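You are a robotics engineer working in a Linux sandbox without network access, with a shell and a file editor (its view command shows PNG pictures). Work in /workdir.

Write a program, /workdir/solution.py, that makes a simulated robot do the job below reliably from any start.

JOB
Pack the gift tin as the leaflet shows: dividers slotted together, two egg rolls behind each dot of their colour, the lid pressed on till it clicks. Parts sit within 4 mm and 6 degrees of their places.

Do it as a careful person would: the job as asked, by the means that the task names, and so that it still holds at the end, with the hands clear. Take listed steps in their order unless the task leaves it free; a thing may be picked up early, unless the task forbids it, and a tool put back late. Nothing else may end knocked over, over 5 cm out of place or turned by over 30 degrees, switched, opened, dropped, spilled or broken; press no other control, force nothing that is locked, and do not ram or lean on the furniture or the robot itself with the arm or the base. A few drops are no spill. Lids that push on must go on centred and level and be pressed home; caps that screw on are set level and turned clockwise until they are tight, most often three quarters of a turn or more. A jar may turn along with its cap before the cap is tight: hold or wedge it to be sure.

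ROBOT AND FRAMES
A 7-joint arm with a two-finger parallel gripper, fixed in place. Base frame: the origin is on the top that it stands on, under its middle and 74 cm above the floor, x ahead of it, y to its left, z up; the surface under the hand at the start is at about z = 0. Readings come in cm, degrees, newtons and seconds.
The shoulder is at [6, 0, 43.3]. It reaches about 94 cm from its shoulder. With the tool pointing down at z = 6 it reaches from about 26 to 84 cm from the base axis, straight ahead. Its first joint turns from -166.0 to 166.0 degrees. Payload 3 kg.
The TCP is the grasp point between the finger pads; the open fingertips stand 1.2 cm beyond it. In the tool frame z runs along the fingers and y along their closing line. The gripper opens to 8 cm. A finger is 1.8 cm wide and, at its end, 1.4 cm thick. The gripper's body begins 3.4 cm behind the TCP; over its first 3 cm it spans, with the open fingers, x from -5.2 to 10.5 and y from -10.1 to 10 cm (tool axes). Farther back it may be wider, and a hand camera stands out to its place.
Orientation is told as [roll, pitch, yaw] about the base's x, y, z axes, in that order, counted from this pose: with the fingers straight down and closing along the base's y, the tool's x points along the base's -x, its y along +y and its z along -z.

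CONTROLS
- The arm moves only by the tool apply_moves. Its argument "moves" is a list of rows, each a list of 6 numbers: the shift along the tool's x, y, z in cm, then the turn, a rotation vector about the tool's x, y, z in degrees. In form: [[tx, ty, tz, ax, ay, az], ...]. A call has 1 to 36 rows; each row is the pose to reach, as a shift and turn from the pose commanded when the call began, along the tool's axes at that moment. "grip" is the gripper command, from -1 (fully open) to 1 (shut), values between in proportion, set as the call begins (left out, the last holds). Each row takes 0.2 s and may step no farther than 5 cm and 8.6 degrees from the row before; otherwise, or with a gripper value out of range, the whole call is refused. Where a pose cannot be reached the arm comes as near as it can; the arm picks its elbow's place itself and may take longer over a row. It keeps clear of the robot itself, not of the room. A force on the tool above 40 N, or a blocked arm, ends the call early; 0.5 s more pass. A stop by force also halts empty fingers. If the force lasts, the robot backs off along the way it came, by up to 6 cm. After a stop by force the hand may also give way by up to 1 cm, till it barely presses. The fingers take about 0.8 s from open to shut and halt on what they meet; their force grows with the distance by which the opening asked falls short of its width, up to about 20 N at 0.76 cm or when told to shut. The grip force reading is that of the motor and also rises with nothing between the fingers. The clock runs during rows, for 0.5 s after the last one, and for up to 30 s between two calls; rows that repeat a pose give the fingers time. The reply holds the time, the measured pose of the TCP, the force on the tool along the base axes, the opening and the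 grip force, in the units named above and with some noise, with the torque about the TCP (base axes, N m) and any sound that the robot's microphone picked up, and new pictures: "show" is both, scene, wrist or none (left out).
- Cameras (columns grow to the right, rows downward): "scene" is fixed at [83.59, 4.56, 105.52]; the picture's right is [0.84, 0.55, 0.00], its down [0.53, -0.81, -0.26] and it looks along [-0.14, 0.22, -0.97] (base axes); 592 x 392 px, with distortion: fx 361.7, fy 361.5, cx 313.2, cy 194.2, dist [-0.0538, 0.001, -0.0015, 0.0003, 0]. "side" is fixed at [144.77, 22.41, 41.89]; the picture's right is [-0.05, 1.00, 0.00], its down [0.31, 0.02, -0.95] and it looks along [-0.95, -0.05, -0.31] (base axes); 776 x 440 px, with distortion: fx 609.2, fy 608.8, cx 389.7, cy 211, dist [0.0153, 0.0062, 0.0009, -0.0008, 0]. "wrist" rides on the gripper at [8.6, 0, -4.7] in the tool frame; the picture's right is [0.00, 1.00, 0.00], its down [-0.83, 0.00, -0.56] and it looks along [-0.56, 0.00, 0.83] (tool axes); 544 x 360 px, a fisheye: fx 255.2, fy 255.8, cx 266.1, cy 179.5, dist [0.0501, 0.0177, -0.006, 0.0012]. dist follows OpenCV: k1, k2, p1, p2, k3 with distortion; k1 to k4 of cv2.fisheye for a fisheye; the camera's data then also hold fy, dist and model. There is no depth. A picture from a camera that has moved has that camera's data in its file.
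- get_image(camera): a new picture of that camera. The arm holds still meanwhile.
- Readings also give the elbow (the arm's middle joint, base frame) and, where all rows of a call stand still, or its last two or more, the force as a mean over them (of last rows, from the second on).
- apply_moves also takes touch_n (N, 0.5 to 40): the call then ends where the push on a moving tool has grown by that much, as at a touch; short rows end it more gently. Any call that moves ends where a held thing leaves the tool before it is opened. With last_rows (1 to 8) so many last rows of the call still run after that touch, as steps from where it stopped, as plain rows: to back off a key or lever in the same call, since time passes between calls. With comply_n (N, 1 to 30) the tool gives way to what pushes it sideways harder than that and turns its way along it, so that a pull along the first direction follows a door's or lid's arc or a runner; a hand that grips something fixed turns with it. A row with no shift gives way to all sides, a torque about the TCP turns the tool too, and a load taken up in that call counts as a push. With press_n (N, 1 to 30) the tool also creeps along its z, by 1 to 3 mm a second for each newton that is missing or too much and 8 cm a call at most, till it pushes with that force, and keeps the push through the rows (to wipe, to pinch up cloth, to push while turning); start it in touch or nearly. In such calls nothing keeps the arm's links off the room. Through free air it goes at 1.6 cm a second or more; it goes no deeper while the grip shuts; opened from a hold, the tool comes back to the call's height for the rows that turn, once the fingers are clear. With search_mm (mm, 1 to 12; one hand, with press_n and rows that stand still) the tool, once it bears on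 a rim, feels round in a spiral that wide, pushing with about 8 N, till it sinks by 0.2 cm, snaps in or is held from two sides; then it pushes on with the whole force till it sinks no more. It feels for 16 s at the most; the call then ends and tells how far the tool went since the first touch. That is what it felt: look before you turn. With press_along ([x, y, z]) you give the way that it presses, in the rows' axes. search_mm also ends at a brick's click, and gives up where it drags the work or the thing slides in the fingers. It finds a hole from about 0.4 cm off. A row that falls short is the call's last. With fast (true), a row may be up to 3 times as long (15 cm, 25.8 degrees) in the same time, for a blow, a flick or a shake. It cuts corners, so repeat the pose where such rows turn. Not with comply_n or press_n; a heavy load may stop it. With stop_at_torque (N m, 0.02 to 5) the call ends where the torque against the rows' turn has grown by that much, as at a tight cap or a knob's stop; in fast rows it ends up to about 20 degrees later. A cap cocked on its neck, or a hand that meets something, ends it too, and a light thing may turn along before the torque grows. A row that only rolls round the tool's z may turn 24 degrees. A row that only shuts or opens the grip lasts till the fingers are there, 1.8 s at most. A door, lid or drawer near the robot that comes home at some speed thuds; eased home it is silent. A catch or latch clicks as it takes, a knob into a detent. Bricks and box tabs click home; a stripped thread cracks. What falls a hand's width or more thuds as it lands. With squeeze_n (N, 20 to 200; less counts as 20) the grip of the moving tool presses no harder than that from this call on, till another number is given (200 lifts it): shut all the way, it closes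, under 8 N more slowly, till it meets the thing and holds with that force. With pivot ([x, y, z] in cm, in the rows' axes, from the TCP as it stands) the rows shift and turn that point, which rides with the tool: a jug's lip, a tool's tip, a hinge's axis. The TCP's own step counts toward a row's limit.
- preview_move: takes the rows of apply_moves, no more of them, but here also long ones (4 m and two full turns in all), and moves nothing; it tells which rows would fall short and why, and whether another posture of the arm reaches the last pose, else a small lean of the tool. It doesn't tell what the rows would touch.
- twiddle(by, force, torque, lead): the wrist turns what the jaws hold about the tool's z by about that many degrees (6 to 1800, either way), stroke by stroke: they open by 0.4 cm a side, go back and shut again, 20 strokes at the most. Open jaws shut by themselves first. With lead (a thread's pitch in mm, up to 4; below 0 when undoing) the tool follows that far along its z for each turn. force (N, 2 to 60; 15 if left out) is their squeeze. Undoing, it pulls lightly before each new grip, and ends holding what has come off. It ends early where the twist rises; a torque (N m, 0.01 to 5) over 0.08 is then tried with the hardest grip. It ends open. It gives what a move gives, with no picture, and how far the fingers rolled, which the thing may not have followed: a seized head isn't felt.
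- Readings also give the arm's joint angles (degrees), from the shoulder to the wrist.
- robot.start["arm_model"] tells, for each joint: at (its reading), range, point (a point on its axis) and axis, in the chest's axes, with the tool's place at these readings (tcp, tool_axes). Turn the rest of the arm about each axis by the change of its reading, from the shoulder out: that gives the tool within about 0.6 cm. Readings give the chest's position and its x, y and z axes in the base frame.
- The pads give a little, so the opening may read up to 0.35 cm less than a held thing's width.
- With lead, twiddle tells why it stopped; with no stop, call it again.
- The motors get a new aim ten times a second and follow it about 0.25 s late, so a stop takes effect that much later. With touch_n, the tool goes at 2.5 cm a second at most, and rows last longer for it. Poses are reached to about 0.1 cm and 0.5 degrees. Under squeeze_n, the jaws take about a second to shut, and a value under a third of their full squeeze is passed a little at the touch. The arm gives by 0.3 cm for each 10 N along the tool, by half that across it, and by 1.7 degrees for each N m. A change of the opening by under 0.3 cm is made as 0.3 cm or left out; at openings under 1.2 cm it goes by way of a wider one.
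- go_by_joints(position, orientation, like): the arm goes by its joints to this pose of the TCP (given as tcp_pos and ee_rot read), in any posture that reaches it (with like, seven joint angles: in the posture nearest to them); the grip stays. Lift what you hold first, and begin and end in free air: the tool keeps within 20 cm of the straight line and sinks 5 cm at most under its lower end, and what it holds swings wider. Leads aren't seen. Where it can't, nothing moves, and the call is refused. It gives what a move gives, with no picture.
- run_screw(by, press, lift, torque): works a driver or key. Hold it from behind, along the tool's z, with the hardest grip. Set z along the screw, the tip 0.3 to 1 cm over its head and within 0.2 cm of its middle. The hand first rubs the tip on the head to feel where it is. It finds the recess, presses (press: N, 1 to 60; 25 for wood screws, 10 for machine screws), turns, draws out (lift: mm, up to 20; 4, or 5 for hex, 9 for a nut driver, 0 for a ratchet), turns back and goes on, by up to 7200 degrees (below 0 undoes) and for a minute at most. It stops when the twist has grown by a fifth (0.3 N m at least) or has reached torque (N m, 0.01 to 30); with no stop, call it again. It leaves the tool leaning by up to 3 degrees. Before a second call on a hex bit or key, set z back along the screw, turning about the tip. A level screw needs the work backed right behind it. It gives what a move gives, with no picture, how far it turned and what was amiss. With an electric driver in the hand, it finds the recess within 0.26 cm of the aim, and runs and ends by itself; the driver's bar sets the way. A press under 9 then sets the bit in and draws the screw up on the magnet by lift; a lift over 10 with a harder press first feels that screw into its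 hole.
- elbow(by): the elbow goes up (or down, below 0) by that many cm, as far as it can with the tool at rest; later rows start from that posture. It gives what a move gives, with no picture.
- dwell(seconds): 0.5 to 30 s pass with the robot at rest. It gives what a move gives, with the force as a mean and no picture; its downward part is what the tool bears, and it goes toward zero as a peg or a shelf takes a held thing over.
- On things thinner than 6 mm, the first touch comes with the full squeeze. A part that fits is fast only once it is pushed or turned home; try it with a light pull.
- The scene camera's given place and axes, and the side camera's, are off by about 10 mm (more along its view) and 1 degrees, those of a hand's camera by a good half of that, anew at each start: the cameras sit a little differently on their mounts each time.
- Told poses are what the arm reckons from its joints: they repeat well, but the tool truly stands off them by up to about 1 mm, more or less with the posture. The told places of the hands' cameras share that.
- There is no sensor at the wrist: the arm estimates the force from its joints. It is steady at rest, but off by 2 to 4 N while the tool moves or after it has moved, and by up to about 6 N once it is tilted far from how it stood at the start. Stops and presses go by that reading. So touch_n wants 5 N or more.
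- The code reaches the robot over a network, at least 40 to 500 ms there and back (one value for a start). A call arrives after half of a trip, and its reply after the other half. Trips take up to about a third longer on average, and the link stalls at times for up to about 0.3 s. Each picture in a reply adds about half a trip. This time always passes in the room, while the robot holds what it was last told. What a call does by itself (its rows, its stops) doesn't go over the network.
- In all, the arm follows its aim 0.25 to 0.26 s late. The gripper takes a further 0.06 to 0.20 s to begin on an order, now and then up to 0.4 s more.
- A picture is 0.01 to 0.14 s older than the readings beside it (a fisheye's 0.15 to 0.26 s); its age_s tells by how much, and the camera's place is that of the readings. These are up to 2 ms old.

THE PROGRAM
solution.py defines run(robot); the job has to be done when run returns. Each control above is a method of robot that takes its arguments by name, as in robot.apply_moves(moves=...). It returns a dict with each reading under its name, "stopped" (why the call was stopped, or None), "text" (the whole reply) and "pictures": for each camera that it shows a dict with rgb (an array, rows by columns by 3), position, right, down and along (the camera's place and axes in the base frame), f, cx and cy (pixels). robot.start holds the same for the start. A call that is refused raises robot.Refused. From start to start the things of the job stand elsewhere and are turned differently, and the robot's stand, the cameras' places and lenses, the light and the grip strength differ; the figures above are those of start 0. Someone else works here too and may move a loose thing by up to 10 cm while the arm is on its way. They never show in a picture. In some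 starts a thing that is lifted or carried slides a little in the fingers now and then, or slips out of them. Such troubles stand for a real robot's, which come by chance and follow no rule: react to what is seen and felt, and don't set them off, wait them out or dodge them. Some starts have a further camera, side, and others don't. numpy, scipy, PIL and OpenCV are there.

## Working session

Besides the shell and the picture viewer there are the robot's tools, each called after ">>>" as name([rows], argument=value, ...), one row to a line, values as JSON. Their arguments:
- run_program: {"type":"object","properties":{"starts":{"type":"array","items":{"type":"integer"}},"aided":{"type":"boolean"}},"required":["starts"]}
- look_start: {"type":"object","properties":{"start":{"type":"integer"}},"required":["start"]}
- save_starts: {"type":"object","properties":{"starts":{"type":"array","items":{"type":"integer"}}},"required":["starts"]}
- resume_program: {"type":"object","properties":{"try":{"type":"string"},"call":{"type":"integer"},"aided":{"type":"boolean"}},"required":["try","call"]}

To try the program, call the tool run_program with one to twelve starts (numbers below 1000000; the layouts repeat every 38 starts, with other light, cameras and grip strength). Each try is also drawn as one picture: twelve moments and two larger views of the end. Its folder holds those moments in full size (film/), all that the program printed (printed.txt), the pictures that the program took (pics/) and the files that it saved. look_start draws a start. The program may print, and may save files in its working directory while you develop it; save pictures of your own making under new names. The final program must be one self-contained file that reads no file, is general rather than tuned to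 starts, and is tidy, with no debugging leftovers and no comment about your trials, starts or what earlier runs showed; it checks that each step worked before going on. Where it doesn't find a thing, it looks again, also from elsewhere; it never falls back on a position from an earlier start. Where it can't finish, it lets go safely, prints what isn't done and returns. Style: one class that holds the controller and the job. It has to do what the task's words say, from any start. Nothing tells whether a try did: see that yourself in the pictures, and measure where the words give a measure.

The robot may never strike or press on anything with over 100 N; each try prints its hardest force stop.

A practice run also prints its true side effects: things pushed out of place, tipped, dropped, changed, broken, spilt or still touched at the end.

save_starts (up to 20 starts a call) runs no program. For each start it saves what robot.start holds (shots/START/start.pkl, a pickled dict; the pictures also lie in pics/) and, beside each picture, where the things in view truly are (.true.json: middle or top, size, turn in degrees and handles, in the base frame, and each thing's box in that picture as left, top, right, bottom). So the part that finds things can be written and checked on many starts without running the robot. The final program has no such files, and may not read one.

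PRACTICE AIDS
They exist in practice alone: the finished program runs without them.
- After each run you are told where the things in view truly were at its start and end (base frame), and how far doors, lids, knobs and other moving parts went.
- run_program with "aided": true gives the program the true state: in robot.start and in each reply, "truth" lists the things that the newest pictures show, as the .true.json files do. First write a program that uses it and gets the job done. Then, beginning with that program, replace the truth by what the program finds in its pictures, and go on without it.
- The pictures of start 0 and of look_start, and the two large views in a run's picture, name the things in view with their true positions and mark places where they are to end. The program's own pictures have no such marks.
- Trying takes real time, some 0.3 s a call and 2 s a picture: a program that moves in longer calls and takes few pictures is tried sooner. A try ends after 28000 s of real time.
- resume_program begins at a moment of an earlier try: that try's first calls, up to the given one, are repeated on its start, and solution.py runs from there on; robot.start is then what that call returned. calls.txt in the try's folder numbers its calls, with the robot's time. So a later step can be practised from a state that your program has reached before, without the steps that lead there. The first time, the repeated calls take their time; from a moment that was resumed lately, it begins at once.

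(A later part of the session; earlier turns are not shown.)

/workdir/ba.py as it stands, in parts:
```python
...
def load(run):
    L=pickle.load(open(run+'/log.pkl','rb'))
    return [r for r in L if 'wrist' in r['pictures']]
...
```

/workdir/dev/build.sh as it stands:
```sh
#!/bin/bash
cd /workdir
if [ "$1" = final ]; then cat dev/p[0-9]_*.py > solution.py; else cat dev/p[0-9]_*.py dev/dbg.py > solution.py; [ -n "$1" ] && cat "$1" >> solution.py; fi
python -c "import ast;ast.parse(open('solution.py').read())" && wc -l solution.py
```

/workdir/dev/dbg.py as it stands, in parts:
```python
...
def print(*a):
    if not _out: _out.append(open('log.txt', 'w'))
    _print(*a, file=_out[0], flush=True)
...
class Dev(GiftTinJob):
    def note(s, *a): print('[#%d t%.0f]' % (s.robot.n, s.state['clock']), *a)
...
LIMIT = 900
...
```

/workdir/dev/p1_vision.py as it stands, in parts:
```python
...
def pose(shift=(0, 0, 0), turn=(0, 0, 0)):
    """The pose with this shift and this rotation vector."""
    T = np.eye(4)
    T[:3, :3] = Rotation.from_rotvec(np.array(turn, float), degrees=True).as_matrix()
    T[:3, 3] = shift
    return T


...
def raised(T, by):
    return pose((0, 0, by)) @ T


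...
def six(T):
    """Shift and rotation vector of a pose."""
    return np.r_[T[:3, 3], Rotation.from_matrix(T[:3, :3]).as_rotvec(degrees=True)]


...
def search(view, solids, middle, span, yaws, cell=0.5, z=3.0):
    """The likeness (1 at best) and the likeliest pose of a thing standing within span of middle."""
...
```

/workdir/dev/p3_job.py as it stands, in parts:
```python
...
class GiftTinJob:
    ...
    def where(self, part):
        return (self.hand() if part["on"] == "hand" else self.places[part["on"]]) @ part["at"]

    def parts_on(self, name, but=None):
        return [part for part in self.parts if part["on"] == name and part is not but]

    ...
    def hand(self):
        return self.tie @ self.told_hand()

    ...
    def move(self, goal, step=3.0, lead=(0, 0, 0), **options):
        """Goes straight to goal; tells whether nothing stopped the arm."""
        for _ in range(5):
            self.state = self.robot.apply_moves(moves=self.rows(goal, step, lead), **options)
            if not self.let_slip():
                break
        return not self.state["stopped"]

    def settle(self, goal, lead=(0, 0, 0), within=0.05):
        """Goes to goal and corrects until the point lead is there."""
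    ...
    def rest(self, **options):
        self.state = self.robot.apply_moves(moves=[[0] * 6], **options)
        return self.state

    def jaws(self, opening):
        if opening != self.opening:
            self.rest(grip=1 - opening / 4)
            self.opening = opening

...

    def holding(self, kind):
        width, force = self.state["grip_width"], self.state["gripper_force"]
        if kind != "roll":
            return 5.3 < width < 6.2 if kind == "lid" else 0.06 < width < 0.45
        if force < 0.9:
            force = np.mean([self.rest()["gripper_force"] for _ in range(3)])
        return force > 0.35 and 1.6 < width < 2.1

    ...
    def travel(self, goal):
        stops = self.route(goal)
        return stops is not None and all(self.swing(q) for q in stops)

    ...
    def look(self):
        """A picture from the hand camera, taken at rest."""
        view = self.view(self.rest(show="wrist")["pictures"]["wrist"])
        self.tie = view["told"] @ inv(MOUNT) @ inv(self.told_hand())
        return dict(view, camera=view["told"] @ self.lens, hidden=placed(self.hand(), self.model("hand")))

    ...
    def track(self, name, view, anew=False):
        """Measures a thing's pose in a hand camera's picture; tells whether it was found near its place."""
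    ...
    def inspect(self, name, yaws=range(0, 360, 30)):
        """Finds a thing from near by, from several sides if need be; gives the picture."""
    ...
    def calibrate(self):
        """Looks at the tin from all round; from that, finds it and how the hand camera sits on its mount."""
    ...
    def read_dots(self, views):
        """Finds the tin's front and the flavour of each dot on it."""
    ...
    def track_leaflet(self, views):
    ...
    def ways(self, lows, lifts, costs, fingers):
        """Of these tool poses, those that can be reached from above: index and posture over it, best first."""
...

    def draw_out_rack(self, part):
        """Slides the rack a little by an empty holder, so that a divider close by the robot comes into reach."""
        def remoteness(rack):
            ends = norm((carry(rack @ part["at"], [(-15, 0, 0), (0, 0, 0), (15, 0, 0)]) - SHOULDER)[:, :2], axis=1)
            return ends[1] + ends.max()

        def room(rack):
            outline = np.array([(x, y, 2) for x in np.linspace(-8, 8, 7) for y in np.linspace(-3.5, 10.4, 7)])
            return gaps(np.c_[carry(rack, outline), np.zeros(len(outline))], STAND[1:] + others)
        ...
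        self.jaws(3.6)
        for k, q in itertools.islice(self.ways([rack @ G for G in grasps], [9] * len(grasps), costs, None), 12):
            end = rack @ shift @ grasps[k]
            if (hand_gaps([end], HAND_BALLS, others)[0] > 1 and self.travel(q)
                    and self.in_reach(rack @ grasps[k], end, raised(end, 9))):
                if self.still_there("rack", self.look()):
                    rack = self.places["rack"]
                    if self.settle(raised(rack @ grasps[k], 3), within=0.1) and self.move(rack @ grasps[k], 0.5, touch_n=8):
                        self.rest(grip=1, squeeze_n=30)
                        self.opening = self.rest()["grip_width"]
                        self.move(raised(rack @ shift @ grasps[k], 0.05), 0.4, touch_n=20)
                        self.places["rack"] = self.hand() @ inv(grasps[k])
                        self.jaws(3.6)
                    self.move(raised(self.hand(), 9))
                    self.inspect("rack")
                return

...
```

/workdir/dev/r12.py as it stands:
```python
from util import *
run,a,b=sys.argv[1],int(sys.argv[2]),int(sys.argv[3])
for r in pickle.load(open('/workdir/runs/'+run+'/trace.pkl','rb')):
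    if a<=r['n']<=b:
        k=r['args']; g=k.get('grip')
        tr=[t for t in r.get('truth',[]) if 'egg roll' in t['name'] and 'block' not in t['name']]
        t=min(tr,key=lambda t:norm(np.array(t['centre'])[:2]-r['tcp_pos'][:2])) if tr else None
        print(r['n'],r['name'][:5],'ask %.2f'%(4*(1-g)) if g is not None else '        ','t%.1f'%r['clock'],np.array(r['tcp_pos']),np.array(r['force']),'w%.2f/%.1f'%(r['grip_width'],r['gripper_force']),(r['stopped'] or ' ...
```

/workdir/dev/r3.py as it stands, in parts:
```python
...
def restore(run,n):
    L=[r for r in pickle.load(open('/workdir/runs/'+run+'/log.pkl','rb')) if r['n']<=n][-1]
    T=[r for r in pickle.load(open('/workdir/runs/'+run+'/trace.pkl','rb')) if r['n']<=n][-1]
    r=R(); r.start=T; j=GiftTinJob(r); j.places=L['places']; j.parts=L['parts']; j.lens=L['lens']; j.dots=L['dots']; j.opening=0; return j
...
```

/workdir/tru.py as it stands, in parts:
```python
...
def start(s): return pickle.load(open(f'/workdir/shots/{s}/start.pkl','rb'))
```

```bash
cd /workdir; for r in 011_start25 012_start25 014_start25 015_start25 020_start25; do echo == $r; awk '/^class Dev2/{f=1} f' runs/$r/solution.py | grep -v "costs, grasps\|for k, q\|s.travel\|views = \|def grip\|t = s.state\|^class\|^Dev" | cut -c1-230;  grep -v "^\[#\|^  #\|flavours" runs/$r/log.txt | cut -c1-260 | head -5; done
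```

```text
== 011_start25
        s.state = s.robot.apply_moves(moves=[[0] * 6] * n, grip=1 - w / 4, **k); s.opening = w
        return '%.2f/%.1f' % (s.state['grip_width'], s.state['gripper_force'])
    def work(s):
        rolls = s.parts_on('block')
        for w in (1.96, 1.92):
            for w0 in (2.4, 3.4): print('   air', w0, w, ' '.join([(s.grip(w0, squeeze_n=200), s.grip(w))[1] for _ in range(8)]))
        for i, part in enumerate(rolls):
            s.track('block', s.look()); goal = s.where(part) @ grasps[k]
            s.settle(raised(goal, 2.7), within=0.1); s.settle(goal)
            print('roll', i, part['flavour'])
            if i < 8:
                w0 = (2.4, 3.4)[i % 2]
                for w in ((1.98, 1.96), (1.94, 1.92), (1.94, 1.9), (1.92, 1.88))[i // 2]:
                    print('   on', w0, w, ' '.join([(s.grip(w0), s.grip(w))[1] for _ in range(10)]))
            else:
                for rep in range(3):
                    try: o = s.robot.twiddle(by=-6 if i == 8 else -30, force=3, lead=-1); s.state = o; print('   tw', [l for l in o['text'].split('\n') if not l.startswith(('chest', 'elbow', 'joint', 'torque'))])
                    except s.robot.Refused as e: print(e)
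                    s.grip(3.4); s.settle(goal)
            s.grip(3.4); s.move(raised(s.hand(), 10))
   air 2.4 1.96 1.91/0.0 1.91/0.0 1.91/0.0 1.91/0.0 1.91/0.0 1.91/0.1 1.91/0.1 1.91/0.0
   air 3.4 1.96 1.91/0.0 1.91/0.1 1.91/0.1 1.91/0.0 1.91/0.1 1.91/0.0 1.91/0.0 1.91/0.0
   air 2.4 1.92 1.91/0.0 1.91/0.1 1.91/0.1 1.91/0.1 1.91/0.1 1.91/0.0 1.91/0.1 1.91/0.0
   air 3.4 1.92 1.91/0.0 1.91/0.1 1.91/0.1 1.91/0.1 1.91/0.0 1.91/0.1 1.91/0.0 1.91/0.1
roll 0 strawberry
== 012_start25
        s.state = s.robot.apply_moves(moves=[[0] * 6] * n, grip=1 - w / 4, **k); s.opening = w
        return '%.2f/%.1f' % (s.state['grip_width'], s.state['gripper_force'])
    def work(s):
        rng = np.random.default_rng(1)
        for j in range(5):
            out = []
            for k in range(6):
                a, b = round(rng.uniform(2.4, 3.4), 2), round(rng.uniform(1.6, 2.1), 2)
                out.append('%.2f>%s %.2f>%s' % (a, s.grip(a), b, s.grip(b)))
            print('   air', '  '.join(out))
        s.inspect('lid'); part = s.parts[-1]
        s.track('lid', s.look()); goal = s.where(part) @ grasps[k]
        s.settle(raised(goal, 3.7), within=0.1); s.settle(goal)
        print('roll', [t['size'] for t in s.robot.truth if 'lid' in t['name']], s.grip(0))
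        for w in np.arange(6.1, 5.2, -0.04):
            out = []
            for k in range(7):
                a = round(w + rng.uniform(0.45, 0.9), 2)
                out.append('%s>%s' % (s.grip(a)[:4], s.grip(w)))
                if k == 6: s.state = s.robot.apply_moves(moves=[[0] * 6]); out.append('%.2f/%.1f' % (s.state['grip_width'], s.state['gripper_force']))
            print('   on %.2f' % w, ' '.join(out))
        s.grip(8); s.move(raised(s.hand(), 10))
   air 2.91>2.92/0.0 2.08>2.12/0.1  2.54>2.52/0.0 2.07>2.12/0.0  2.71>2.70/0.2 1.81>1.80/0.1  3.23>3.20/0.1 1.80>1.80/0.0  2.95>2.92/0.0 1.61>1.62/0.0  3.15>3.10/0.1 1.87>1.91/0.0
   air 2.73>2.70/0.1 1.99>2.02/0.0  2.70>2.70/0.1 1.83>1.80/0.0  2.53>2.52/0.1 1.80>1.80/0.0  2.60>2.59/0.1 1.73>1.73/0.1  3.15>3.10/0.0 1.74>1.73/0.0  2.89>2.92/0.0 2.09>2.12/0.0
   air 3.36>3.31/0.0 1.96>1.91/0.0  2.94>2.92/0.0 1.74>1.73/0.2  2.56>2.52/0.0 2.08>2.12/0.1  2.92>2.92/0.0 1.66>1.73/0.0  3.02>3.02/0.0 1.99>2.02/0.0  3.01>3.02/0.0 2.06>2.12/0.1
   air 2.44>2.41/0.0 1.86>1.91/0.2  2.86>2.81/0.0 1.63>1.62/0.1  3.04>3.02/0.0 2.03>2.02/0.0  2.99>3.02/0.1 1.73>1.73/0.0  3.24>3.20/0.1 1.85>1.80/0.0  2.91>2.92/0.0 1.98>2.02/0.0
   air 2.55>2.52/0.1 2.01>2.02/0.0  3.08>3.10/0.0 1.99>2.02/0.1  2.59>2.59/0.0 2.00>2.02/0.1  2.59>2.59/0.1 1.64>1.62/0.0  3.26>3.20/0.1 2.03>2.02/0.1  3.28>3.31/0.1 1.84>1.80/0.1
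== 014_start25
        s.state = s.robot.apply_moves(moves=[[0] * 6] * n, grip=1 - w / 4, **k); s.opening = w
        return '%.2f/%.1f' % (s.state['grip_width'], s.state['gripper_force'])
    def watch(s, w0, w):
        s.grip(w0); t0 = s.state['clock']; s.sg = -getattr(s, 'sg', 1); out = []
        for i in range(3):
            o = s.robot.apply_moves(moves=[[0, 0, 0.11 * s.sg, 0, 0, 0]], grip=1 - w / 4) if i == 0 else s.robot.dwell(seconds=0.5)
            out.append('%.1f:%.2f/%.1f%s' % (o['clock'] - t0, o['grip_width'], o['gripper_force'], '*' * bool(o['stopped']))); t0 = o['clock']
        s.state = o; s.opening = w
        return ' '.join(out)
    def work(s):
        rolls = s.parts_on('block')
        for w0 in (8, 7, 6, 4): print('   air', w0, ' | '.join(s.watch(w0, 1.7) for _ in range(3)))
        for i, part in enumerate(rolls):
            s.track('block', s.look()); goal = s.where(part) @ grasps[k]
            s.settle(raised(goal, 2.7), within=0.1); s.settle(goal)
            w0, w = (8, 7, 6, 5, 3.4)[i % 5], (1.6, 1.8)[i // 5]
            print('   on', i, w0, w, ' | '.join(s.watch(w0, w) for _ in range(6)))
            s.grip(3.4); s.move(raised(s.hand(), 10))
   air 8 1.3:1.73/0.1 1.1:1.73/0.1 1.1:1.73/0.1 | 1.3:1.66/0.2 1.0:1.66/0.0 1.1:1.66/0.0 | 1.3:1.76/0.0 1.1:1.76/0.0 1.1:1.76/0.0
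   air 7 1.4:1.66/0.1 1.1:1.66/0.0 1.0:1.66/0.0 | 1.3:1.66/0.1 1.1:1.66/0.0 1.0:1.66/0.0 | 1.3:1.73/0.1 1.1:1.73/0.1 1.1:1.73/0.2
   air 6 1.3:1.73/0.1 1.1:1.73/0.1 1.0:1.73/0.0 | 1.3:1.73/0.0 1.1:1.73/0.0 1.0:1.73/0.0 | 1.3:1.73/0.0 1.1:1.73/0.0 1.1:1.73/0.1
   air 4 1.3:1.73/0.0 1.1:1.73/0.2 1.1:1.73/0.0 | 1.3:1.73/0.1 1.0:1.73/0.0 1.1:1.73/0.1 | 1.3:1.73/0.1 1.1:1.73/0.0 1.0:1.73/0.0
   on 0 8 1.6 1.5:1.51/7.9* 1.0:1.51/8.2 1.1:1.51/7.6 | 1.5:1.55/7.2* 1.1:1.55/6.9 1.1:1.55/6.8 | 1.3:1.48/25.3 1.0:1.58/0.0 1.1:1.58/0.1 | 1.3:1.66/0.0 1.1:1.66/0.0 1.0:1.66/0.1 | 1.3:1.58/0.1 1.1:1.58/0.0 1.1:1.58/0.0 | 1.3:1.58/0.3 1.1:1.58/0.4 1.1:1.58/0.1
== 015_start25
        return '%.2f/%.1f' % (s.state['grip_width'], s.state['gripper_force'])
    def work(s):
        rng = np.random.default_rng(1)
        rolls = s.parts_on('block')
        for w0 in (0, 1.0, 5, 6): print('   air', w0, ' '.join((s.grip(w0), s.grip(3.4), s.grip(1.9))[2] for _ in range(7)))
        for i, part in enumerate(rolls):
            s.track('block', s.look()); goal = s.where(part) @ grasps[k]
            out = []
            for rep in range(5):
                s.move(raised(goal, 3.0)); s.grip(8); s.grip(1.9); r = s.state['grip_width']; s.grip(3.4)
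                s.move(goal @ pose((0, rng.uniform(-0.07, 0.07), 0)))
                a = s.grip(r + 0.11); s.grip(2.4); b = s.grip(r + 0.01); dt = s.dt
                out.append('%.2f:%s,%s,%.1fs' % (r, a, b, dt)); s.grip(3.4)
            print('   on', i, ' '.join(out))
            s.move(raised(s.hand(), 10))
   air 0 1.91/0.0 1.91/0.0 1.91/0.0 1.91/0.1 1.91/0.0 1.91/0.0 1.91/0.1
   air 1.0 1.91/0.0 1.91/0.0 1.91/0.1 1.91/0.1 1.91/0.1 1.91/0.0 1.91/0.1
   air 5 1.91/0.1 1.91/0.1 1.91/0.1 1.91/0.0 1.91/0.1 1.91/0.0 1.91/0.0
   air 6 1.87/0.1 1.91/0.1 1.91/0.0 1.87/0.0 1.91/0.1 1.87/0.0 1.84/0.0
   on 0 1.94:2.05/0.0,1.98/0.8,5.6s 1.87:1.98/0.6,1.76/2.9,1.2s 1.84:1.94/0.3,1.73/2.6,1.3s 1.91:2.02/0.1,1.91/0.0,1.6s 1.94:2.02/0.1,1.94/0.0,1.0s
== 020_start25
        return '%.2f/%.1f' % (s.state['grip_width'], s.state['gripper_force'])
    def work(s):
        rng = np.random.default_rng(1)
        rolls = s.parts_on('block')
        for a, b in ((2.1, 2.0), (2.1, 1.97), (2.1, 1.94), (2.1, 1.92), (2.1, 1.9), (2.2, 2.04), (2.2, 2.0), (2.2, 1.96), (2.3, 1.92)):
            s.grip(0); print('   air', a, b, ' '.join((s.grip(3.4), s.grip(a) + '>' + s.grip(b) + '(%.1f)' % s.dt)[1] for _ in range(3)))
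        for i, part in enumerate(rolls):
            a, b = [(2.1, 1.94), (2.2, 2.0), (2.1, 1.92), (2.2, 1.96), (2.1, 1.97)][i % 5]
            s.track('block', s.look()); goal = s.where(part) @ grasps[k]
            out = []; s.move(raised(goal, 3.0))
            for rep in range(6):
                s.move(goal @ pose((0, rng.uniform(-0.07, 0.07), 0)))
                out.append(s.grip(a) + '>' + s.grip(b) + '(%.1f)' % s.dt); s.grip(3.4)
            print('   on', i, a, b, ' '.join(out))
            s.move(raised(s.hand(), 10))
   air 2.1 2.0 2.09/0.0>2.09/0.0(0.8) 2.09/0.0>2.09/0.1(0.8) 2.09/0.0>2.09/0.0(0.8)
   air 2.1 1.97 2.09/0.1>2.09/0.1(0.8) 2.09/0.1>2.09/0.0(0.8) 2.09/0.0>2.09/0.1(0.8)
   air 2.1 1.94 2.09/0.1>2.09/0.0(0.8) 2.09/0.0>2.09/0.0(0.7) 2.09/0.1>2.09/0.0(0.8)
   air 2.1 1.92 2.09/0.1>1.80/0.0(1.3) 2.09/0.0>1.80/0.1(1.3) 2.09/0.1>1.80/0.1(1.3)
   air 2.1 1.9 2.09/0.0>1.80/0.0(1.3) 2.09/0.0>1.80/0.1(1.3) 2.09/0.0>1.80/0.1(1.3)
```

```bash
cd /workdir; grep -v "^\[#\|^  #\|flavours" runs/011_start25/log.txt | cut -c1-330 | tail -32; cat > dev/x3.py <<'E'
VERB = False; LIMIT = 280
class Dev2(Dev):
    def g(s, w, rows=None, **k):
        t = s.state['clock']
        s.state = s.robot.r.apply_moves(moves=rows or [[0] * 6], grip=1 - w / 4, **k); s.opening = w
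        return (w, s.state['grip_width'], s.state['gripper_force'], round(s.state['clock'] - t, 1))
    def work(s):
        rec = []; t0 = time.time(); s.g(0, squeeze_n=200)
        for i in range(400):
            if time.time() - t0 > 110: break
            a = [s.g(3.4), s.g(2.08)]; a.append(s.g(s.state['grip_width'] - 0.21)); rec.append(('v1', a))
            rec.append(('v2', [s.g(3.4), s.g(1.87)]))
        pickle.dump(rec, open('rec.pkl', 'wb'))
Dev = Dev2
E
dev/build.sh dev/x3.py
```

```text
roll 0 strawberry
   on 2.4 1.98 2.02/0.2 2.02/0.0 2.02/0.1 2.02/0.1 2.02/0.1 2.02/0.1 2.02/0.1 2.02/0.1 2.02/0.0 2.02/0.1
   on 2.4 1.96 1.94/0.5 1.98/0.6 1.98/1.0 2.02/0.1 2.02/0.1 2.02/0.0 2.02/0.0 2.02/0.1 2.02/0.1 2.02/0.1
roll 1 green tea
   on 3.4 1.98 2.02/0.2 2.02/0.0 2.02/0.1 2.02/0.0 2.02/0.0 2.02/0.1 2.02/0.1 2.02/0.1 2.02/0.0 2.02/0.0
   on 3.4 1.96 2.02/0.1 2.02/0.1 2.02/0.0 2.02/0.0 2.02/0.1 2.02/0.1 2.02/0.0 2.02/0.0 2.02/0.0 2.02/0.1
roll 2 plain
   on 2.4 1.94 1.94/0.9 1.94/0.4 1.94/0.3 1.94/0.0 1.94/0.1 1.94/0.0 1.94/0.1 1.94/0.1 1.94/0.1 1.94/0.0
   on 2.4 1.92 1.94/0.1 1.94/0.0 1.94/0.1 1.94/0.0 1.94/0.0 1.94/0.0 1.94/0.1 1.94/0.0 1.94/0.0 1.94/0.1
roll 3 black sesame
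   on 3.4 1.94 1.91/0.0 1.91/0.1 1.91/0.0 1.91/0.0 1.91/0.0 1.91/0.1 1.91/0.0 1.91/0.1 1.91/0.0 1.91/0.1
   on 3.4 1.92 1.91/0.1 1.91/0.0 1.91/0.1 1.91/0.1 1.91/0.1 1.91/0.1 1.91/0.1 1.91/0.1 1.91/0.1 1.91/0.1
roll 4 cocoa
   on 2.4 1.94 1.94/0.7 1.98/0.5 1.76/2.5 1.98/0.3 1.76/2.4 1.98/0.9 1.76/1.8 1.98/0.4 1.76/2.1 1.98/0.5
   on 2.4 1.9 1.91/0.6 1.76/2.3 1.87/0.9 1.91/0.9 1.87/0.0 1.87/0.0 1.87/0.0 1.87/0.1 1.87/0.0 1.87/0.0
roll 5 cocoa
   on 3.4 1.94 1.94/0.1 1.94/0.1 1.94/0.0 1.94/0.0 1.94/0.0 1.94/0.1 1.94/0.2 1.94/0.1 1.94/0.0 1.94/0.0
   on 3.4 1.9 1.87/0.3 1.87/0.0 1.87/0.1 1.87/0.0 1.87/0.0 1.87/0.1 1.87/0.1 1.87/0.0 1.87/0.2 1.87/0.1
roll 6 black sesame
   on 2.4 1.92 1.94/0.3 1.94/0.2 1.94/0.0 1.98/0.0 1.98/0.0 1.98/0.1 1.98/0.1 1.98/0.1 1.98/0.1 1.98/0.1
   on 2.4 1.88 1.91/1.7 1.73/2.3 1.73/1.8 1.73/2.4 1.73/2.6 1.73/2.8 1.73/2.5 1.73/2.5 1.87/1.0 1.73/2.1
roll 7 strawberry
   on 3.4 1.92 1.94/0.9 1.94/0.0 1.94/0.0 1.94/0.1 1.94/0.1 1.94/0.0 1.94/0.0 1.94/0.1 1.94/0.1 1.94/0.1
   on 3.4 1.88 1.87/1.2 1.73/2.7 1.73/1.9 1.73/2.7 1.73/3.6 1.73/2.2 1.73/2.4 1.30/13.7 1.84/0.1 1.84/0.1
roll 8 plain
   tw ['clock: 657.7', 'tcp_pos: [71.38, 15.03, 8.77]', 'ee_rot: [-0.1, -0.2, 146.1]', 'force: [2.3, -0.8, -0.8]', 'mean force: [1.96, -0.53, -0.07]', 'grip_width: 1.76', 'gripper_force: 0.0', 'fingers rolled: -6.0', 'strokes: 1']
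   tw ['clock: 665.1', 'tcp_pos: [71.4, 15.0, 8.86]', 'ee_rot: [0.2, 0.1, 146.2]', 'force: [2.8, 0.5, -0.2]', 'mean force: [2.74, 0.53, -0.1]', 'grip_width: 1.48', 'gripper_force: 0.1', 'fingers rolled: -6.0', 'strokes: 1']
   tw ['clock: 675.4', 'tcp_pos: [71.39, 14.93, 8.8]', 'ee_rot: [0.2, 0.1, 146.0]', 'force: [1.3, 0.6, 0.0]', 'mean force: [1.18, 0.53, 0.04]', 'grip_width: 1.44', 'gripper_force: 0.1', 'fingers rolled: -6.0', 'strokes: 1']
roll 9 green tea
   tw ['clock: 693.2', 'tcp_pos: [66.85, 15.83, 8.83]', 'ee_rot: [0.1, 0.2, 170.0]', 'force: [1.9, 1.1, 0.8]', 'mean force: [1.61, 1.37, 0.68]', 'grip_width: 1.73', 'gripper_force: 0.0', 'fingers rolled: -30.0', 'strokes: 1']
   tw ['clock: 703.0', 'tcp_pos: [66.84, 15.78, 8.78]', 'ee_rot: [0.1, -0.3, 170.3]', 'force: [0.7, 0.6, -0.1]', 'mean force: [0.88, 0.74, -0.14]', 'grip_width: 1.33', 'gripper_force: 0.1', 'fingers rolled: -30.0', 'strokes: 1']
   tw ['clock: 712.6', 'tcp_pos: [66.93, 15.81, 8.83]', 'ee_rot: [0.1, 0.1, 170.4]', 'force: [1.4, 0.9, -0.5]', 'mean force: [1.35, 0.91, -0.26]', 'grip_width: 1.3', 'gripper_force: 0.1', 'fingers rolled: -30.0', 'strokes: 1']
1315 solution.py
```

>>> run_program(starts=[29], aided=true)

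```text
start 29: the program ran to its end; ended at 370 s after 272 calls; force stops 0; side effects: none; picture: runs/024_start29/film.png
truly, at the start (base frame, cm): long divider middle [29.3, -4.6, 5.1], turned -53.0 degrees; short divider middle [18.7, -4.6, 5.1], turned 37.0 degrees; short divider middle [21.3, -7.9, 5.1], turned 37.0 degrees; short divider middle [23.8, -11.3, 5.1], turned 37.0 degrees; short divider middle [26.3, -14.7, 5.1], turned 37.0 degrees; plain egg roll middle [68.0, -42.4, 5.1], turned -128.0 degrees; plain egg roll middle [61.0, -43.9, 5.1], turned -81.0 degrees; cocoa egg roll middle [72.0, -52.3, 5.1], turned -34.0 degrees; cocoa egg roll middle [60.7, -36.8, 5.1], turned 13.0 degrees; green tea egg roll middle [57.4, -41.1, 5.1], turned 60.0 degrees; green tea egg roll middle [71.6, -45.2, 5.1], turned 107.0 degrees; strawberry egg roll middle [64.7, -46.7, 5.1], turned 154.0 degrees; strawberry egg roll middle [75.3, -48.0, 5.1], turned -159.0 degrees; black sesame egg roll middle [64.3, -39.6, 5.1], turned -112.0 degrees; black sesame egg roll middle [68.3, -49.5, 5.1], turned -65.0 degrees; gift tin lid middle [42.4, 6.9, 2.2], turned -23.0 degrees
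truly, at the end (base frame, cm): long divider middle [29.3, -4.6, 5.1], turned -53.0 degrees; short divider middle [18.7, -4.6, 5.1], turned 37.0 degrees; short divider middle [21.3, -7.9, 5.1], turned 37.0 degrees; short divider middle [23.8, -11.3, 5.1], turned 37.0 degrees; short divider middle [26.3, -14.7, 5.1], turned 37.0 degrees; plain egg roll middle [68.0, -42.4, 5.1], turned -128.0 degrees; plain egg roll middle [61.0, -43.9, 5.1], turned -81.0 degrees; cocoa egg roll middle [72.0, -52.3, 5.1], turned -34.0 degrees; cocoa egg roll middle [60.7, -36.8, 5.1], turned 13.0 degrees; green tea egg roll middle [57.4, -41.1, 5.1], turned 60.0 degrees; green tea egg roll middle [71.6, -45.2, 5.1], turned 107.0 degrees; strawberry egg roll middle [64.7, -46.7, 5.1], turned 154.0 degrees; strawberry egg roll middle [75.3, -48.0, 5.1], turned -159.0 degrees; black sesame egg roll middle [64.3, -39.6, 5.1], turned -112.0 degrees; black sesame egg roll middle [68.3, -49.5, 5.1], turned -65.0 degrees; gift tin lid middle [42.4, 6.9, 2.2], turned -23.0 degrees
```

```bash
cd /workdir; python - <<'E'
import pickle,collections,glob
rec=pickle.load(open(sorted(glob.glob('runs/024*/rec.pkl'))[0],'rb')); print(len(rec))
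for v in ('v1','v2'):
    A=[a for k,a in rec if k==v]
    for j in range(len(A[0])):
        print(v,j,sorted(collections.Counter((round(a[j][0],2),a[j][1],a[j][3]) for a in A).items()))
E
```

```text
108
v1 0 [((3.4, 3.39, 1.2), 9), ((3.4, 3.39, 1.3), 29), ((3.4, 3.39, 1.4), 8), ((3.4, 3.39, 1.5), 7), ((3.4, 3.39, 1.6), 1)]
v1 1 [((2.08, 2.09, 1.2), 16), ((2.08, 2.09, 1.3), 31), ((2.08, 2.09, 1.4), 4), ((2.08, 2.09, 1.5), 3)]
v1 2 [((1.88, 1.8, 1.1), 3), ((1.88, 1.8, 1.5), 18), ((1.88, 1.8, 1.6), 33)]
v2 0 [((3.4, 3.39, 1.2), 15), ((3.4, 3.39, 1.3), 28), ((3.4, 3.39, 1.4), 5), ((3.4, 3.39, 1.5), 3), ((3.4, 3.39, 1.6), 1), ((3.4, 3.39, 1.7), 2)]
v2 1 [((1.87, 1.91, 1.2), 11), ((1.87, 1.91, 1.3), 30), ((1.87, 1.91, 1.4), 4), ((1.87, 1.91, 1.5), 8), ((1.87, 1.91, 1.7), 1)]
```

```bash
cd /workdir; grep "   on " runs/012_start25/log.txt | cut -c1-200 | sed -n 2,16p; grep "   on " runs/014_start25/log.txt | sed 's/ 1\.[01]:[0-9.]*\/[0-9.]* |/ |/g' | cut -c1-230 | tail -5; grep "   on " runs/013_start25/log.txt | cut -c1-330 | head -4;  grep "   on " runs/021_start25/log.txt | cut -c1-200 | tail -4
```

```text
   on 6.06 6.77>6.05/0.1 6.88>6.05/0.0 6.95>6.05/0.1 6.55>6.05/0.0 6.77>6.05/0.1 6.95>6.05/0.1 6.66>6.05/0.1 6.05/0.0
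   on 6.02 6.77>6.05/0.2 6.44>6.05/0.0 6.77>6.05/0.1 6.88>6.05/0.1 6.88>6.05/0.0 6.88>6.05/0.0 6.77>6.05/0.1 6.05/0.1
   on 5.98 6.55>5.98/0.1 6.77>5.98/0.1 6.55>5.98/0.1 6.77>5.98/0.0 6.44>5.98/0.1 6.77>5.98/0.1 6.44>5.98/0.1 5.98/0.0
   on 5.94 6.55>5.98/0.1 6.55>5.98/0.0 6.66>5.98/0.0 6.44>5.98/0.2 6.55>5.98/0.0 6.37>5.98/0.1 6.55>5.98/0.1 5.98/0.1
   on 5.90 6.55>5.90/1.2 6.41>5.90/0.6 6.59>5.90/0.1 6.52>5.90/0.0 6.70>5.90/0.0 6.62>5.90/0.1 6.52>5.90/0.1 5.90/0.2
   on 5.86 6.70>5.90/0.1 6.62>5.90/2.5 6.70>5.90/0.3 6.52>5.90/0.0 6.52>5.90/0.1 6.41>5.90/0.0 6.80>5.90/0.0 5.90/0.0
   on 5.82 6.41>5.87/18.4 6.37>5.87/18.2 6.26>5.87/18.0 6.37>5.87/18.2 6.59>5.87/18.2 6.59>5.87/17.6 6.37>5.87/17.7 5.87/18.2
   on 5.78 6.37>5.87/18.1 6.37>5.87/18.1 6.59>5.87/17.5 6.48>5.87/17.7 6.48>5.87/18.2 6.59>5.87/18.5 6.59>5.87/18.3 5.87/17.8
   on 5.74 6.37>5.87/18.3 6.37>5.87/18.1 6.37>5.87/18.6 6.26>5.87/17.9 6.26>5.87/18.1 6.26>5.87/17.9 6.37>5.87/18.4 5.87/18.8
   on 5.70 6.26>5.87/18.2 6.37>5.87/17.8 6.59>5.87/18.7 6.48>5.87/18.4 6.48>5.87/18.3 6.48>5.87/18.3 6.37>5.87/18.0 5.87/18.9
   on 5.66 6.48>5.87/18.2 6.37>5.87/17.8 6.37>5.87/18.6 6.16>5.87/18.0 6.37>5.87/18.5 6.16>5.87/18.1 6.16>5.87/18.5 5.87/18.5
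   on 5.62 6.26>5.87/18.2 6.37>5.87/18.0 6.16>5.87/18.7 6.37>5.87/18.6 6.26>5.87/18.7 6.16>5.87/19.2 6.48>5.87/18.3 5.87/18.2
   on 5.58 6.16>5.87/17.9 6.19>5.87/18.3 6.37>5.87/18.5 6.08>5.87/19.2 6.37>5.87/18.1 6.08>5.87/17.9 6.16>5.87/18.3 5.87/18.1
   on 5.54 6.08>5.87/18.1 6.37>5.87/18.7 6.16>5.87/18.6 6.48>5.87/18.9 6.26>5.87/18.8 6.26>5.87/18.7 6.16>5.87/19.1 5.87/19.3
   on 5.50 6.08>5.87/18.4 6.16>5.87/19.0 6.37>5.87/18.2 6.08>5.87/19.2 6.37>5.87/18.3 6.26>5.87/18.7 6.08>5.87/18.7 5.87/18.8
   on 5 8 1.8 1.6:1.76/1.7* 1.1:1.84/0.0 | 0.8:1.80/0.1 1.1:1.80/0.2 | 1.3:1.84/0.0 1.0:1.84/0.1 | 1.3:1.80/0.1 1.1:1.80/0.1 | 1.2:1.76/0.0 1.1:1.76/0.1 | 1.3:1.80/0.1 1.0:1.80/0.0 1.2:1.80/0.1
   on 6 7 1.8 1.2:1.73/2.7 1.1:1.73/3.4 | 1.4:1.76/2.3* 1.0:1.76/2.3 | 1.4:1.73/3.0* 1.1:1.73/3.4 | 1.3:1.84/1.8 1.1:1.84/1.9 | 1.3:1.84/1.9 1.1:1.84/1.8 | 1.3:1.84/4.9 1.1:1.76/2.5 1.1:1.76/3.3
   on 7 6 1.8 1.3:1.84/2.0 1.0:1.84/2.4 | 1.3:1.73/2.2 1.1:1.73/2.8 | 1.4:1.30/13.3* 1.0:1.76/0.0 | 1.3:1.84/0.1 1.1:1.84/0.0 | 1.4:1.84/0.0 1.0:1.84/0.1 | 1.3:1.80/0.1 1.0:1.80/0.0 1.1:1.80/0.1
   on 8 5 1.8 1.4:1.80/1.5* 1.1:1.80/1.5 | 0.8:1.80/4.0 1.1:1.76/2.2 | 1.3:1.76/2.3 1.1:1.76/2.4 | 1.3:1.73/3.1 1.1:1.73/3.5 | 1.3:1.76/2.1 1.0:1.76/2.2 | 1.3:1.80/1.5 1.1:1.80/1.9 1.0:1.80/2.1
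   on 9 3.4 1.8 1.3:1.73/2.6 1.0:1.73/2.6 | 1.3:1.76/2.4* 1.1:1.73/2.7 | 1.3:1.73/2.6* 1.1:1.73/2.8 | 1.3:1.30/14.0 1.1:1.84/0.1 | 1.3:1.84/0.0 1.1:1.84/0.0 | 1.3:1.84/0.1 1.1:1.84/0.0 1.1:1.84/0.1
   on 0 (1.949,) 1.94/1.1 1.91/0.0 2.02/0.0 1.94/0.1 1.94/0.0 1.91/0.1 1.98/0.0 1.94/0.0
   on 1 (2.2, 2.6, 2.04, 2.4, 1.949) 2.02/0.1,1.94/0.8 2.05/0.0,1.94/0.7 2.02/0.5,1.94/0.5 2.05/0.0,1.98/0.9 1.98/0.0,1.98/0.1 2.05/0.0,1.98/0.7 2.02/0.1,1.94/0.7 2.02/0.1,1.94/0.6
   on 2 (2.3, 1.949) 1.94/0.0 1.94/1.2 1.98/0.1 1.94/1.1 1.98/0.1 1.94/0.9 1.98/0.0 1.94/0.1
   on 3 (2.04, 2.4, 1.949, 2.4, 1.849) 2.02/0.0,1.94/0.9,1.73/2.7 2.02/0.0,1.94/1.2,1.76/2.5 2.02/0.1,1.94/1.3,1.76/3.4 2.02/0.1,1.94/0.7,1.76/3.0 2.09/0.0,2.02/0.6,1.80/0.0 2.05/0.1,1.94/0.0,1.84/0.0 2.02/0.1,1.91/0.1,1.80/0.1 2.05/0.1,1.94/0.1,1.84/0.1
   on 3 2.14 2.14 2.09>1.84/1.3 2.12>1.87/1.0 2.16>1.91/0.7 2.09>1.84/1.5 2.12>1.87/1.1 2.20>1.91/1.3 2.09>1.84/0.9 2.12>1.87/0.7 2.16>1.91/0.4 2.09>1.84/0.8
   on 4 2.14 2.14 2.09>1.84/1.4 2.12>1.87/1.1 2.16>1.91/1.3 2.09>1.84/1.7 2.12>1.87/0.8 2.16>1.91/1.0 2.09>1.84/1.0 2.12>1.87/1.1 2.16>1.91/1.1 2.09>1.84/1.1
   on 5 2.14 2.14 2.09>1.84/1.4 2.12>1.87/1.1 2.16>1.91/1.2 2.09>1.84/1.7 2.12>1.87/0.6 2.16>1.91/0.6 2.09>1.84/1.2 2.12>1.87/1.0 2.16>1.87/0.7 2.09>1.84/1.0
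   on 6 2.08 2.08 2.09>1.84/2.1 2.05>1.80/1.7 2.09>1.84/1.9 2.05>1.80/1.2 2.12>1.84/1.6 2.05>1.84/2.3 2.12>1.87/2.0 2.05>1.84/3.2 2.05>1.84/2.5 2.05>1.84/3.0
```

```bash
cd /workdir; cat > dev/x3.py <<'E'
VERB = False; LIMIT = 560
class Dev2(Dev):
    def g(s, w, rows=None, **k):
        t = s.state['clock']
        s.state = s.robot.r.apply_moves(moves=rows or [[0] * 6], grip=1 - w / 4, **k); s.opening = w
        return (round(w, 2), s.state['grip_width'], s.state['gripper_force'], round(s.state['clock'] - t, 1), int(bool(s.state['stopped'])))
    def work(s):
        rng = np.random.default_rng(1); rec = []
        views = s.calibrate(); s.read_dots(views); s.track_leaflet(views); s.inspect('rack'); s.inspect('block')
        rolls = sorted(s.parts_on('block'), key=lambda p: norm(s.where(p)[:2, 3])); t0 = time.time(); s.g(0, squeeze_n=200)
        for i, part in enumerate(rolls):
            if time.time() - t0 > 330: break
            costs, grasps = zip(*s.grasps('roll')); src = s.where(part); s.g(3.4)
            for k, q in itertools.islice(s.ways([src @ G for G in grasps], [10] * len(grasps), costs, 3.4), 4):
                if s.travel(q): break
            s.track('block', s.look()); goal = s.where(part) @ grasps[k]
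            s.settle(raised(goal, 3.7), within=0.1); t1 = time.time()
            for rep in range(40):
                if time.time() - t0 > 330 or time.time() - t1 > 50: break
                if rep % 5 == 0: s.move(goal @ pose((0, rng.uniform(-0.15, 0.15), 0), (0, 0, rng.uniform(-30, 30))))
                a = s.g((2.08, 2.02)[rep % 2]); b = s.g(s.state['grip_width'] - 0.21); c = s.g(3.0)
                rec.append((i, rep, a, b, c))
                if b[1] < 1.6 or b[2] < 0.3 and b[1] < 1.9: break
            s.g(3.4); s.move(raised(s.hand(), 10))
        pickle.dump(rec, open('rec.pkl', 'wb'))
Dev = Dev2
E
dev/build.sh dev/x3.py
```

```text
1327 solution.py
```

>>> run_program(starts=[29], aided=true)

```text
start 29: the program ran to its end; ended at 638 s after 427 calls; force stops 0; side effects: gt roll3 broken; gt roll9 broken; picture: runs/025_start29/film.png
truly, at the start (base frame, cm): long divider middle [29.3, -4.6, 5.1], turned -53.0 degrees; short divider middle [18.7, -4.6, 5.1], turned 37.0 degrees; short divider middle [21.3, -7.9, 5.1], turned 37.0 degrees; short divider middle [23.8, -11.3, 5.1], turned 37.0 degrees; short divider middle [26.3, -14.7, 5.1], turned 37.0 degrees; plain egg roll middle [68.0, -42.4, 5.1], turned -128.0 degrees; plain egg roll middle [61.0, -43.9, 5.1], turned -81.0 degrees; cocoa egg roll middle [72.0, -52.3, 5.1], turned -34.0 degrees; cocoa egg roll middle [60.7, -36.8, 5.1], turned 13.0 degrees; green tea egg roll middle [57.4, -41.1, 5.1], turned 60.0 degrees; green tea egg roll middle [71.6, -45.2, 5.1], turned 107.0 degrees; strawberry egg roll middle [64.7, -46.7, 5.1], turned 154.0 degrees; strawberry egg roll middle [75.3, -48.0, 5.1], turned -159.0 degrees; black sesame egg roll middle [64.3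, -39.6, 5.1], turned -112.0 degrees; black sesame egg roll middle [68.3, -49.5, 5.1], turned -65.0 degrees; gift tin lid middle [42.4, 6.9, 2.2], turned -23.0 degrees
truly, at the end (base frame, cm): long divider middle [29.3, -4.6, 5.1], turned -53.0 degrees; short divider middle [18.7, -4.6, 5.1], turned 37.0 degrees; short divider middle [21.3, -7.9, 5.1], turned 37.0 degrees; short divider middle [23.8, -11.3, 5.1], turned 37.0 degrees; short divider middle [26.3, -14.7, 5.1], turned 37.0 degrees; plain egg roll middle [67.9, -42.4, 5.1], turned -128.0 degrees; plain egg roll middle [61.0, -43.9, 5.1], turned -84.0 degrees; cocoa egg roll middle [72.1, -52.3, 5.1], turned -34.0 degrees; cocoa egg roll middle [60.7, -36.8, 5.1], turned 11.0 degrees; green tea egg roll middle [57.3, -41.1, 5.1], turned 58.0 degrees; green tea egg roll middle [71.8, -45.2, 5.1], turned 111.0 degrees; strawberry egg roll middle [64.8, -46.6, 5.1], turned 156.0 degrees; strawberry egg roll middle [75.3, -48.0, 5.1], turned -159.0 degrees; black sesame egg roll middle [64.4, -39.7, 5.1], turned -111.0 degrees; black sesame egg roll middle [68.7, -49.4, 5.1], turned -67.0 degrees; gift tin lid middle [42.4, 6.9, 2.2], turned -23.0 degrees
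```

```bash
cd /workdir; cat > dev/rec.py <<'E'
import pickle,sys,glob
for f in sorted(glob.glob('runs/%s*/rec.pkl'%sys.argv[1])):
  rec=pickle.load(open(f,'rb')); print(f,len(rec))
  for i in sorted({r[0] for r in rec}):
    R=[r for r in rec if r[0]==i]
    print(i,len(R),' '.join('%d%s>%d/%.0f,%.0f%s'%(round(a[1]*100)%100,'!'*a[4],round(b[1]*100)%100 if b[1]>=1 else 0,b[2]*10,b[3]*10,'!'*b[4]) for _,_,a,b,c in R[-int(sys.argv[2]):]))
E
python dev/rec.py 025 22
```

```text
runs/025_start29/rec.pkl 111
0 19 9>86/10,16 6>97/0,16 6>83/12,15 3>80/18,14! 9>83/20,16 3>80/14,15 9>83/12,15 3>80/17,13! 9>83/14,16 3>80/16,16 9>83/14,15 3>80/12,15 9>86/17,16 6>80/14,14! 12>86/10,15 6>80/14,16 9>86/12,16 6>80/22,11 12>86/8,16
1 10 6>80/20,14! 0>77/20,16! 9>83/19,16 3>80/17,15! 9>83/15,16 3>80/20,14! 12>86/11,16 6>80/16,16 12>86/16,16 6>28/148,12!
2 21 12>86/13,16 6>80/17,14! 12>86/11,16 6>83/16,16 12>86/12,15 6>68/44,12! 6>83/11,14! 3>80/23,13! 9>86/9,15 6>83/24,16 12>86/9,16 6>83/18,16! 12>86/12,16 6>83/17,14! 12>86/11,11 6>80/10,16 12>86/12,16 6>83/19,15 12>86/8,15 6>83/9,11 12>86/11,15
3 22 6>83/18,11 3>80/17,16 9>83/16,16 3>80/14,16 9>86/19,15 6>83/17,15! 12>86/11,16 6>83/14,14! 12>86/13,15 6>83/16,14! 12>86/12,15 6>83/10,15! 12>86/11,16 6>83/13,14! 12>86/11,16 6>83/15,16 12>91/18,16 0>62/47,13! 12>86/10,16 6>83/13,16 12>86/14,16 6>83/16,15!
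4 11 12>86/12,16 6>83/21,14! 12>86/7,15 6>83/23,14! 12>86/8,15 6>83/14,16 12>86/6,16 6>83/13,14! 12>86/11,16 6>83/14,14! 12>86/2,16
5 19 6>68/45,13! 6>83/13,14! 12>86/10,15 6>83/18,13! 12>86/10,16 6>83/17,14! 12>86/7,16 6>80/24,16 12>86/7,15 6>80/20,15! 12>86/8,15 6>80/19,16 12>86/18,16 6>83/16,15 12>86/11,16 6>83/16,14! 3>80/20,14! 0>80/20,15! 9>83/11,14!
6 2 6>83/12,13! 3>74/0,16
7 7 12>86/4,16 6>83/14,13! 12>86/14,15 6>80/10,13! 12>86/10,16 6>80/15,16 9>83/9,15
```

```bash
cd /workdir; cat > /tmp/ed.py <<'E'
import re
class Ed:
    def __init__(s,p): s.p='/workdir/dev/'+p; s.s=open(s.p).read()
    def rep(s,a,b,n=1):
        assert s.s.count(a)>=1,a
        if n==1: assert s.s.count(a)==1,(s.s.count(a),a)
        s.s=s.s.replace(a,b)
    def method(s,name,new):
        m=re.search(r'    def %s\(self.*?(?=\n    def |\n    # ---|\n\n\ndef )'%name,s.s,re.S); assert m,name
        s.s=s.s[:m.start()]+new.strip('\n')+('\n' if not s.s[m.end():].startswith('\n\n\ndef') else '')+s.s[m.end():]
    def save(s): open(s.p,'w').write(s.s)
E
cat > /tmp/e2.py <<'E'
from ed import Ed
e=Ed('p3_job.py')
e.method('grip','''
    def squeeze(self):
        """The grip force; a small one is read several times over."""
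        force = self.state["gripper_force"]
        return force if force > 1.0 else np.mean([force] + [self.rest()["gripper_force"] for _ in range(3)])

    def grip(self, kind):
        """Shuts on a part. The jaws would crush a roll if asked for a millimetre under its width, so they
        stop short of it and are then asked for a small change, which they make as their least step."""
        if kind != "roll":
            self.rest(grip=1, squeeze_n=200 if kind in ("long", "short") else 20)
            self.opening = self.rest()["grip_width"]
            return
        short_of = 2.155
        for _ in range(4):
            self.jaws(short_of)
            width = self.state["grip_width"]
            self.jaws(width - 0.19)
            if self.squeeze() > 0.55:
                return
            if self.state["grip_width"] < width - 0.2:
                short_of = width - 0.1
            self.jaws(2.7)
''')
e.method('holding','''
    def holding(self, kind):
        least, most = {"lid": (5.3, 6.2), "roll": (1.5, 2.05)}.get(kind, (0.06, 0.45))
        return least < self.state["grip_width"] < most and self.squeeze() > 0.3
''')
e.rep('''                        self.rest(grip=1, squeeze_n=30)
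                        self.opening = self.rest()["grip_width"]
''','''                        self.grip("rack")
''')
e.save()
e=Ed('dbg.py')
e.rep('''    def draw_out_rack(''','''    def grip(s, kind):
        n = len(TRACE); super().grip(kind)
        if kind == 'roll': s.note('grip', ' '.join('%.2f/%.1f%s' % (r['grip_width'], r['gripper_force'], '!' * bool(r['stopped'])) for r in TRACE[n:]))
    def draw_out_rack(''')
e.save()
E
cd /tmp && python e2.py; cd /workdir/dev; python r12.py 023_start21 134 141 | cut -c1-110; cat > r14.py <<'E'
from r3 import *
j=restore('023_start21',135); print({k:six(v)[[0,1,5]].round(1).tolist() for k,v in j.places.items()})
T=pickle.load(open('/workdir/runs/023_start21/trace.pkl','rb'))
for r in T:
    if 136<=r['n']<=140: print(r['n'],r['joint angles'],r['ee_rot'],r['torque'])
L={r['n']:r for r in pickle.load(open('/workdir/runs/023_start21/log.pkl','rb'))}
cv2.imwrite('/workdir/v/h.png',np.hstack([L[n]['pic']['rgb'] for n in (134,143)])[...,::-1])
E
python r14.py
```

```text
134 apply          t248.6 [27.13 16.24 11.92] [ 1.6 -1.  -0.6] w3.59/0.1   (array([68. , 12. ,  5.1]), 70.0, 0
135 apply          t250.6 [27.   16.35  5.94] [ 2.5  0.1 -0.5] w3.59/0.1   (array([68. , 12. ,  5.1]), 70.0, 0
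136 apply          t253.0 [27.1  16.38  2.84] [ 1.   0.  -0.3] w3.59/0.1   (array([68. , 12. ,  5.1]), 70.0, 0
137 apply ask 0.00 t254.4 [27.11 16.39  2.85] [ 1.  -0.3 -0.3] w1.88/26.9   (array([68. , 12. ,  5.1]), 70.0, 
138 apply          t255.4 [27.11 16.39  2.85] [ 1.  -0.3 -0.5] w1.88/27.0   (array([68. , 12. ,  5.1]), 70.0, 
139 apply          t258.3 [29.75 15.75  2.84] [ 1.9  0.5 -0.4] w1.88/26.8 stopped in row 10: the force on the 
140 apply ask 3.60 t259.5 [29.72 15.76  2.84] [ 1.8  0.6 -0.2] w3.59/0.0   (array([68. , 12. ,  5.1]), 70.0, 0
141 apply          t261.3 [29.69 15.77 11.88] [ 1.2 -1.1 -1.7] w3.59/0.0   (array([68. , 12. ,  5.1]), 70.0, 0
{'block': [76.9, 12.4, 19.0], 'rack': [28.4, 7.9, 8.6], 'tin': [48.1, 21.7, -0.1], 'leaflet': [42.1, 44.5, 1.8], 'lid': [23.1, 27.9, 15.0]}
136 [47.7, 35.5, -2.7, 152.3, 57.9, 15.7, -22.4] [0.0, 19.9, 8.8] [0.18, 0.43, 0.23]
137 [47.7, 35.5, -2.7, 152.3, 58.0, 15.7, -22.4] [0.0, 19.9, 8.8] [0.23, 0.38, 0.22]
138 [47.6, 35.5, -2.7, 152.3, 58.0, 15.7, -22.4] [0.0, 19.9, 8.8] [0.23, 0.38, 0.31]
139 [45.4, 35.9, -5.9, 149.6, 60.2, 19.9, -18.1] [-0.1, 20.5, -2.8] [-0.11, 0.35, 0.17]
140 [45.3, 35.9, -5.7, 149.7, 60.4, 19.8, -18.2] [-0.1, 20.5, -2.8] [0.03, 0.26, 0.07]
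```

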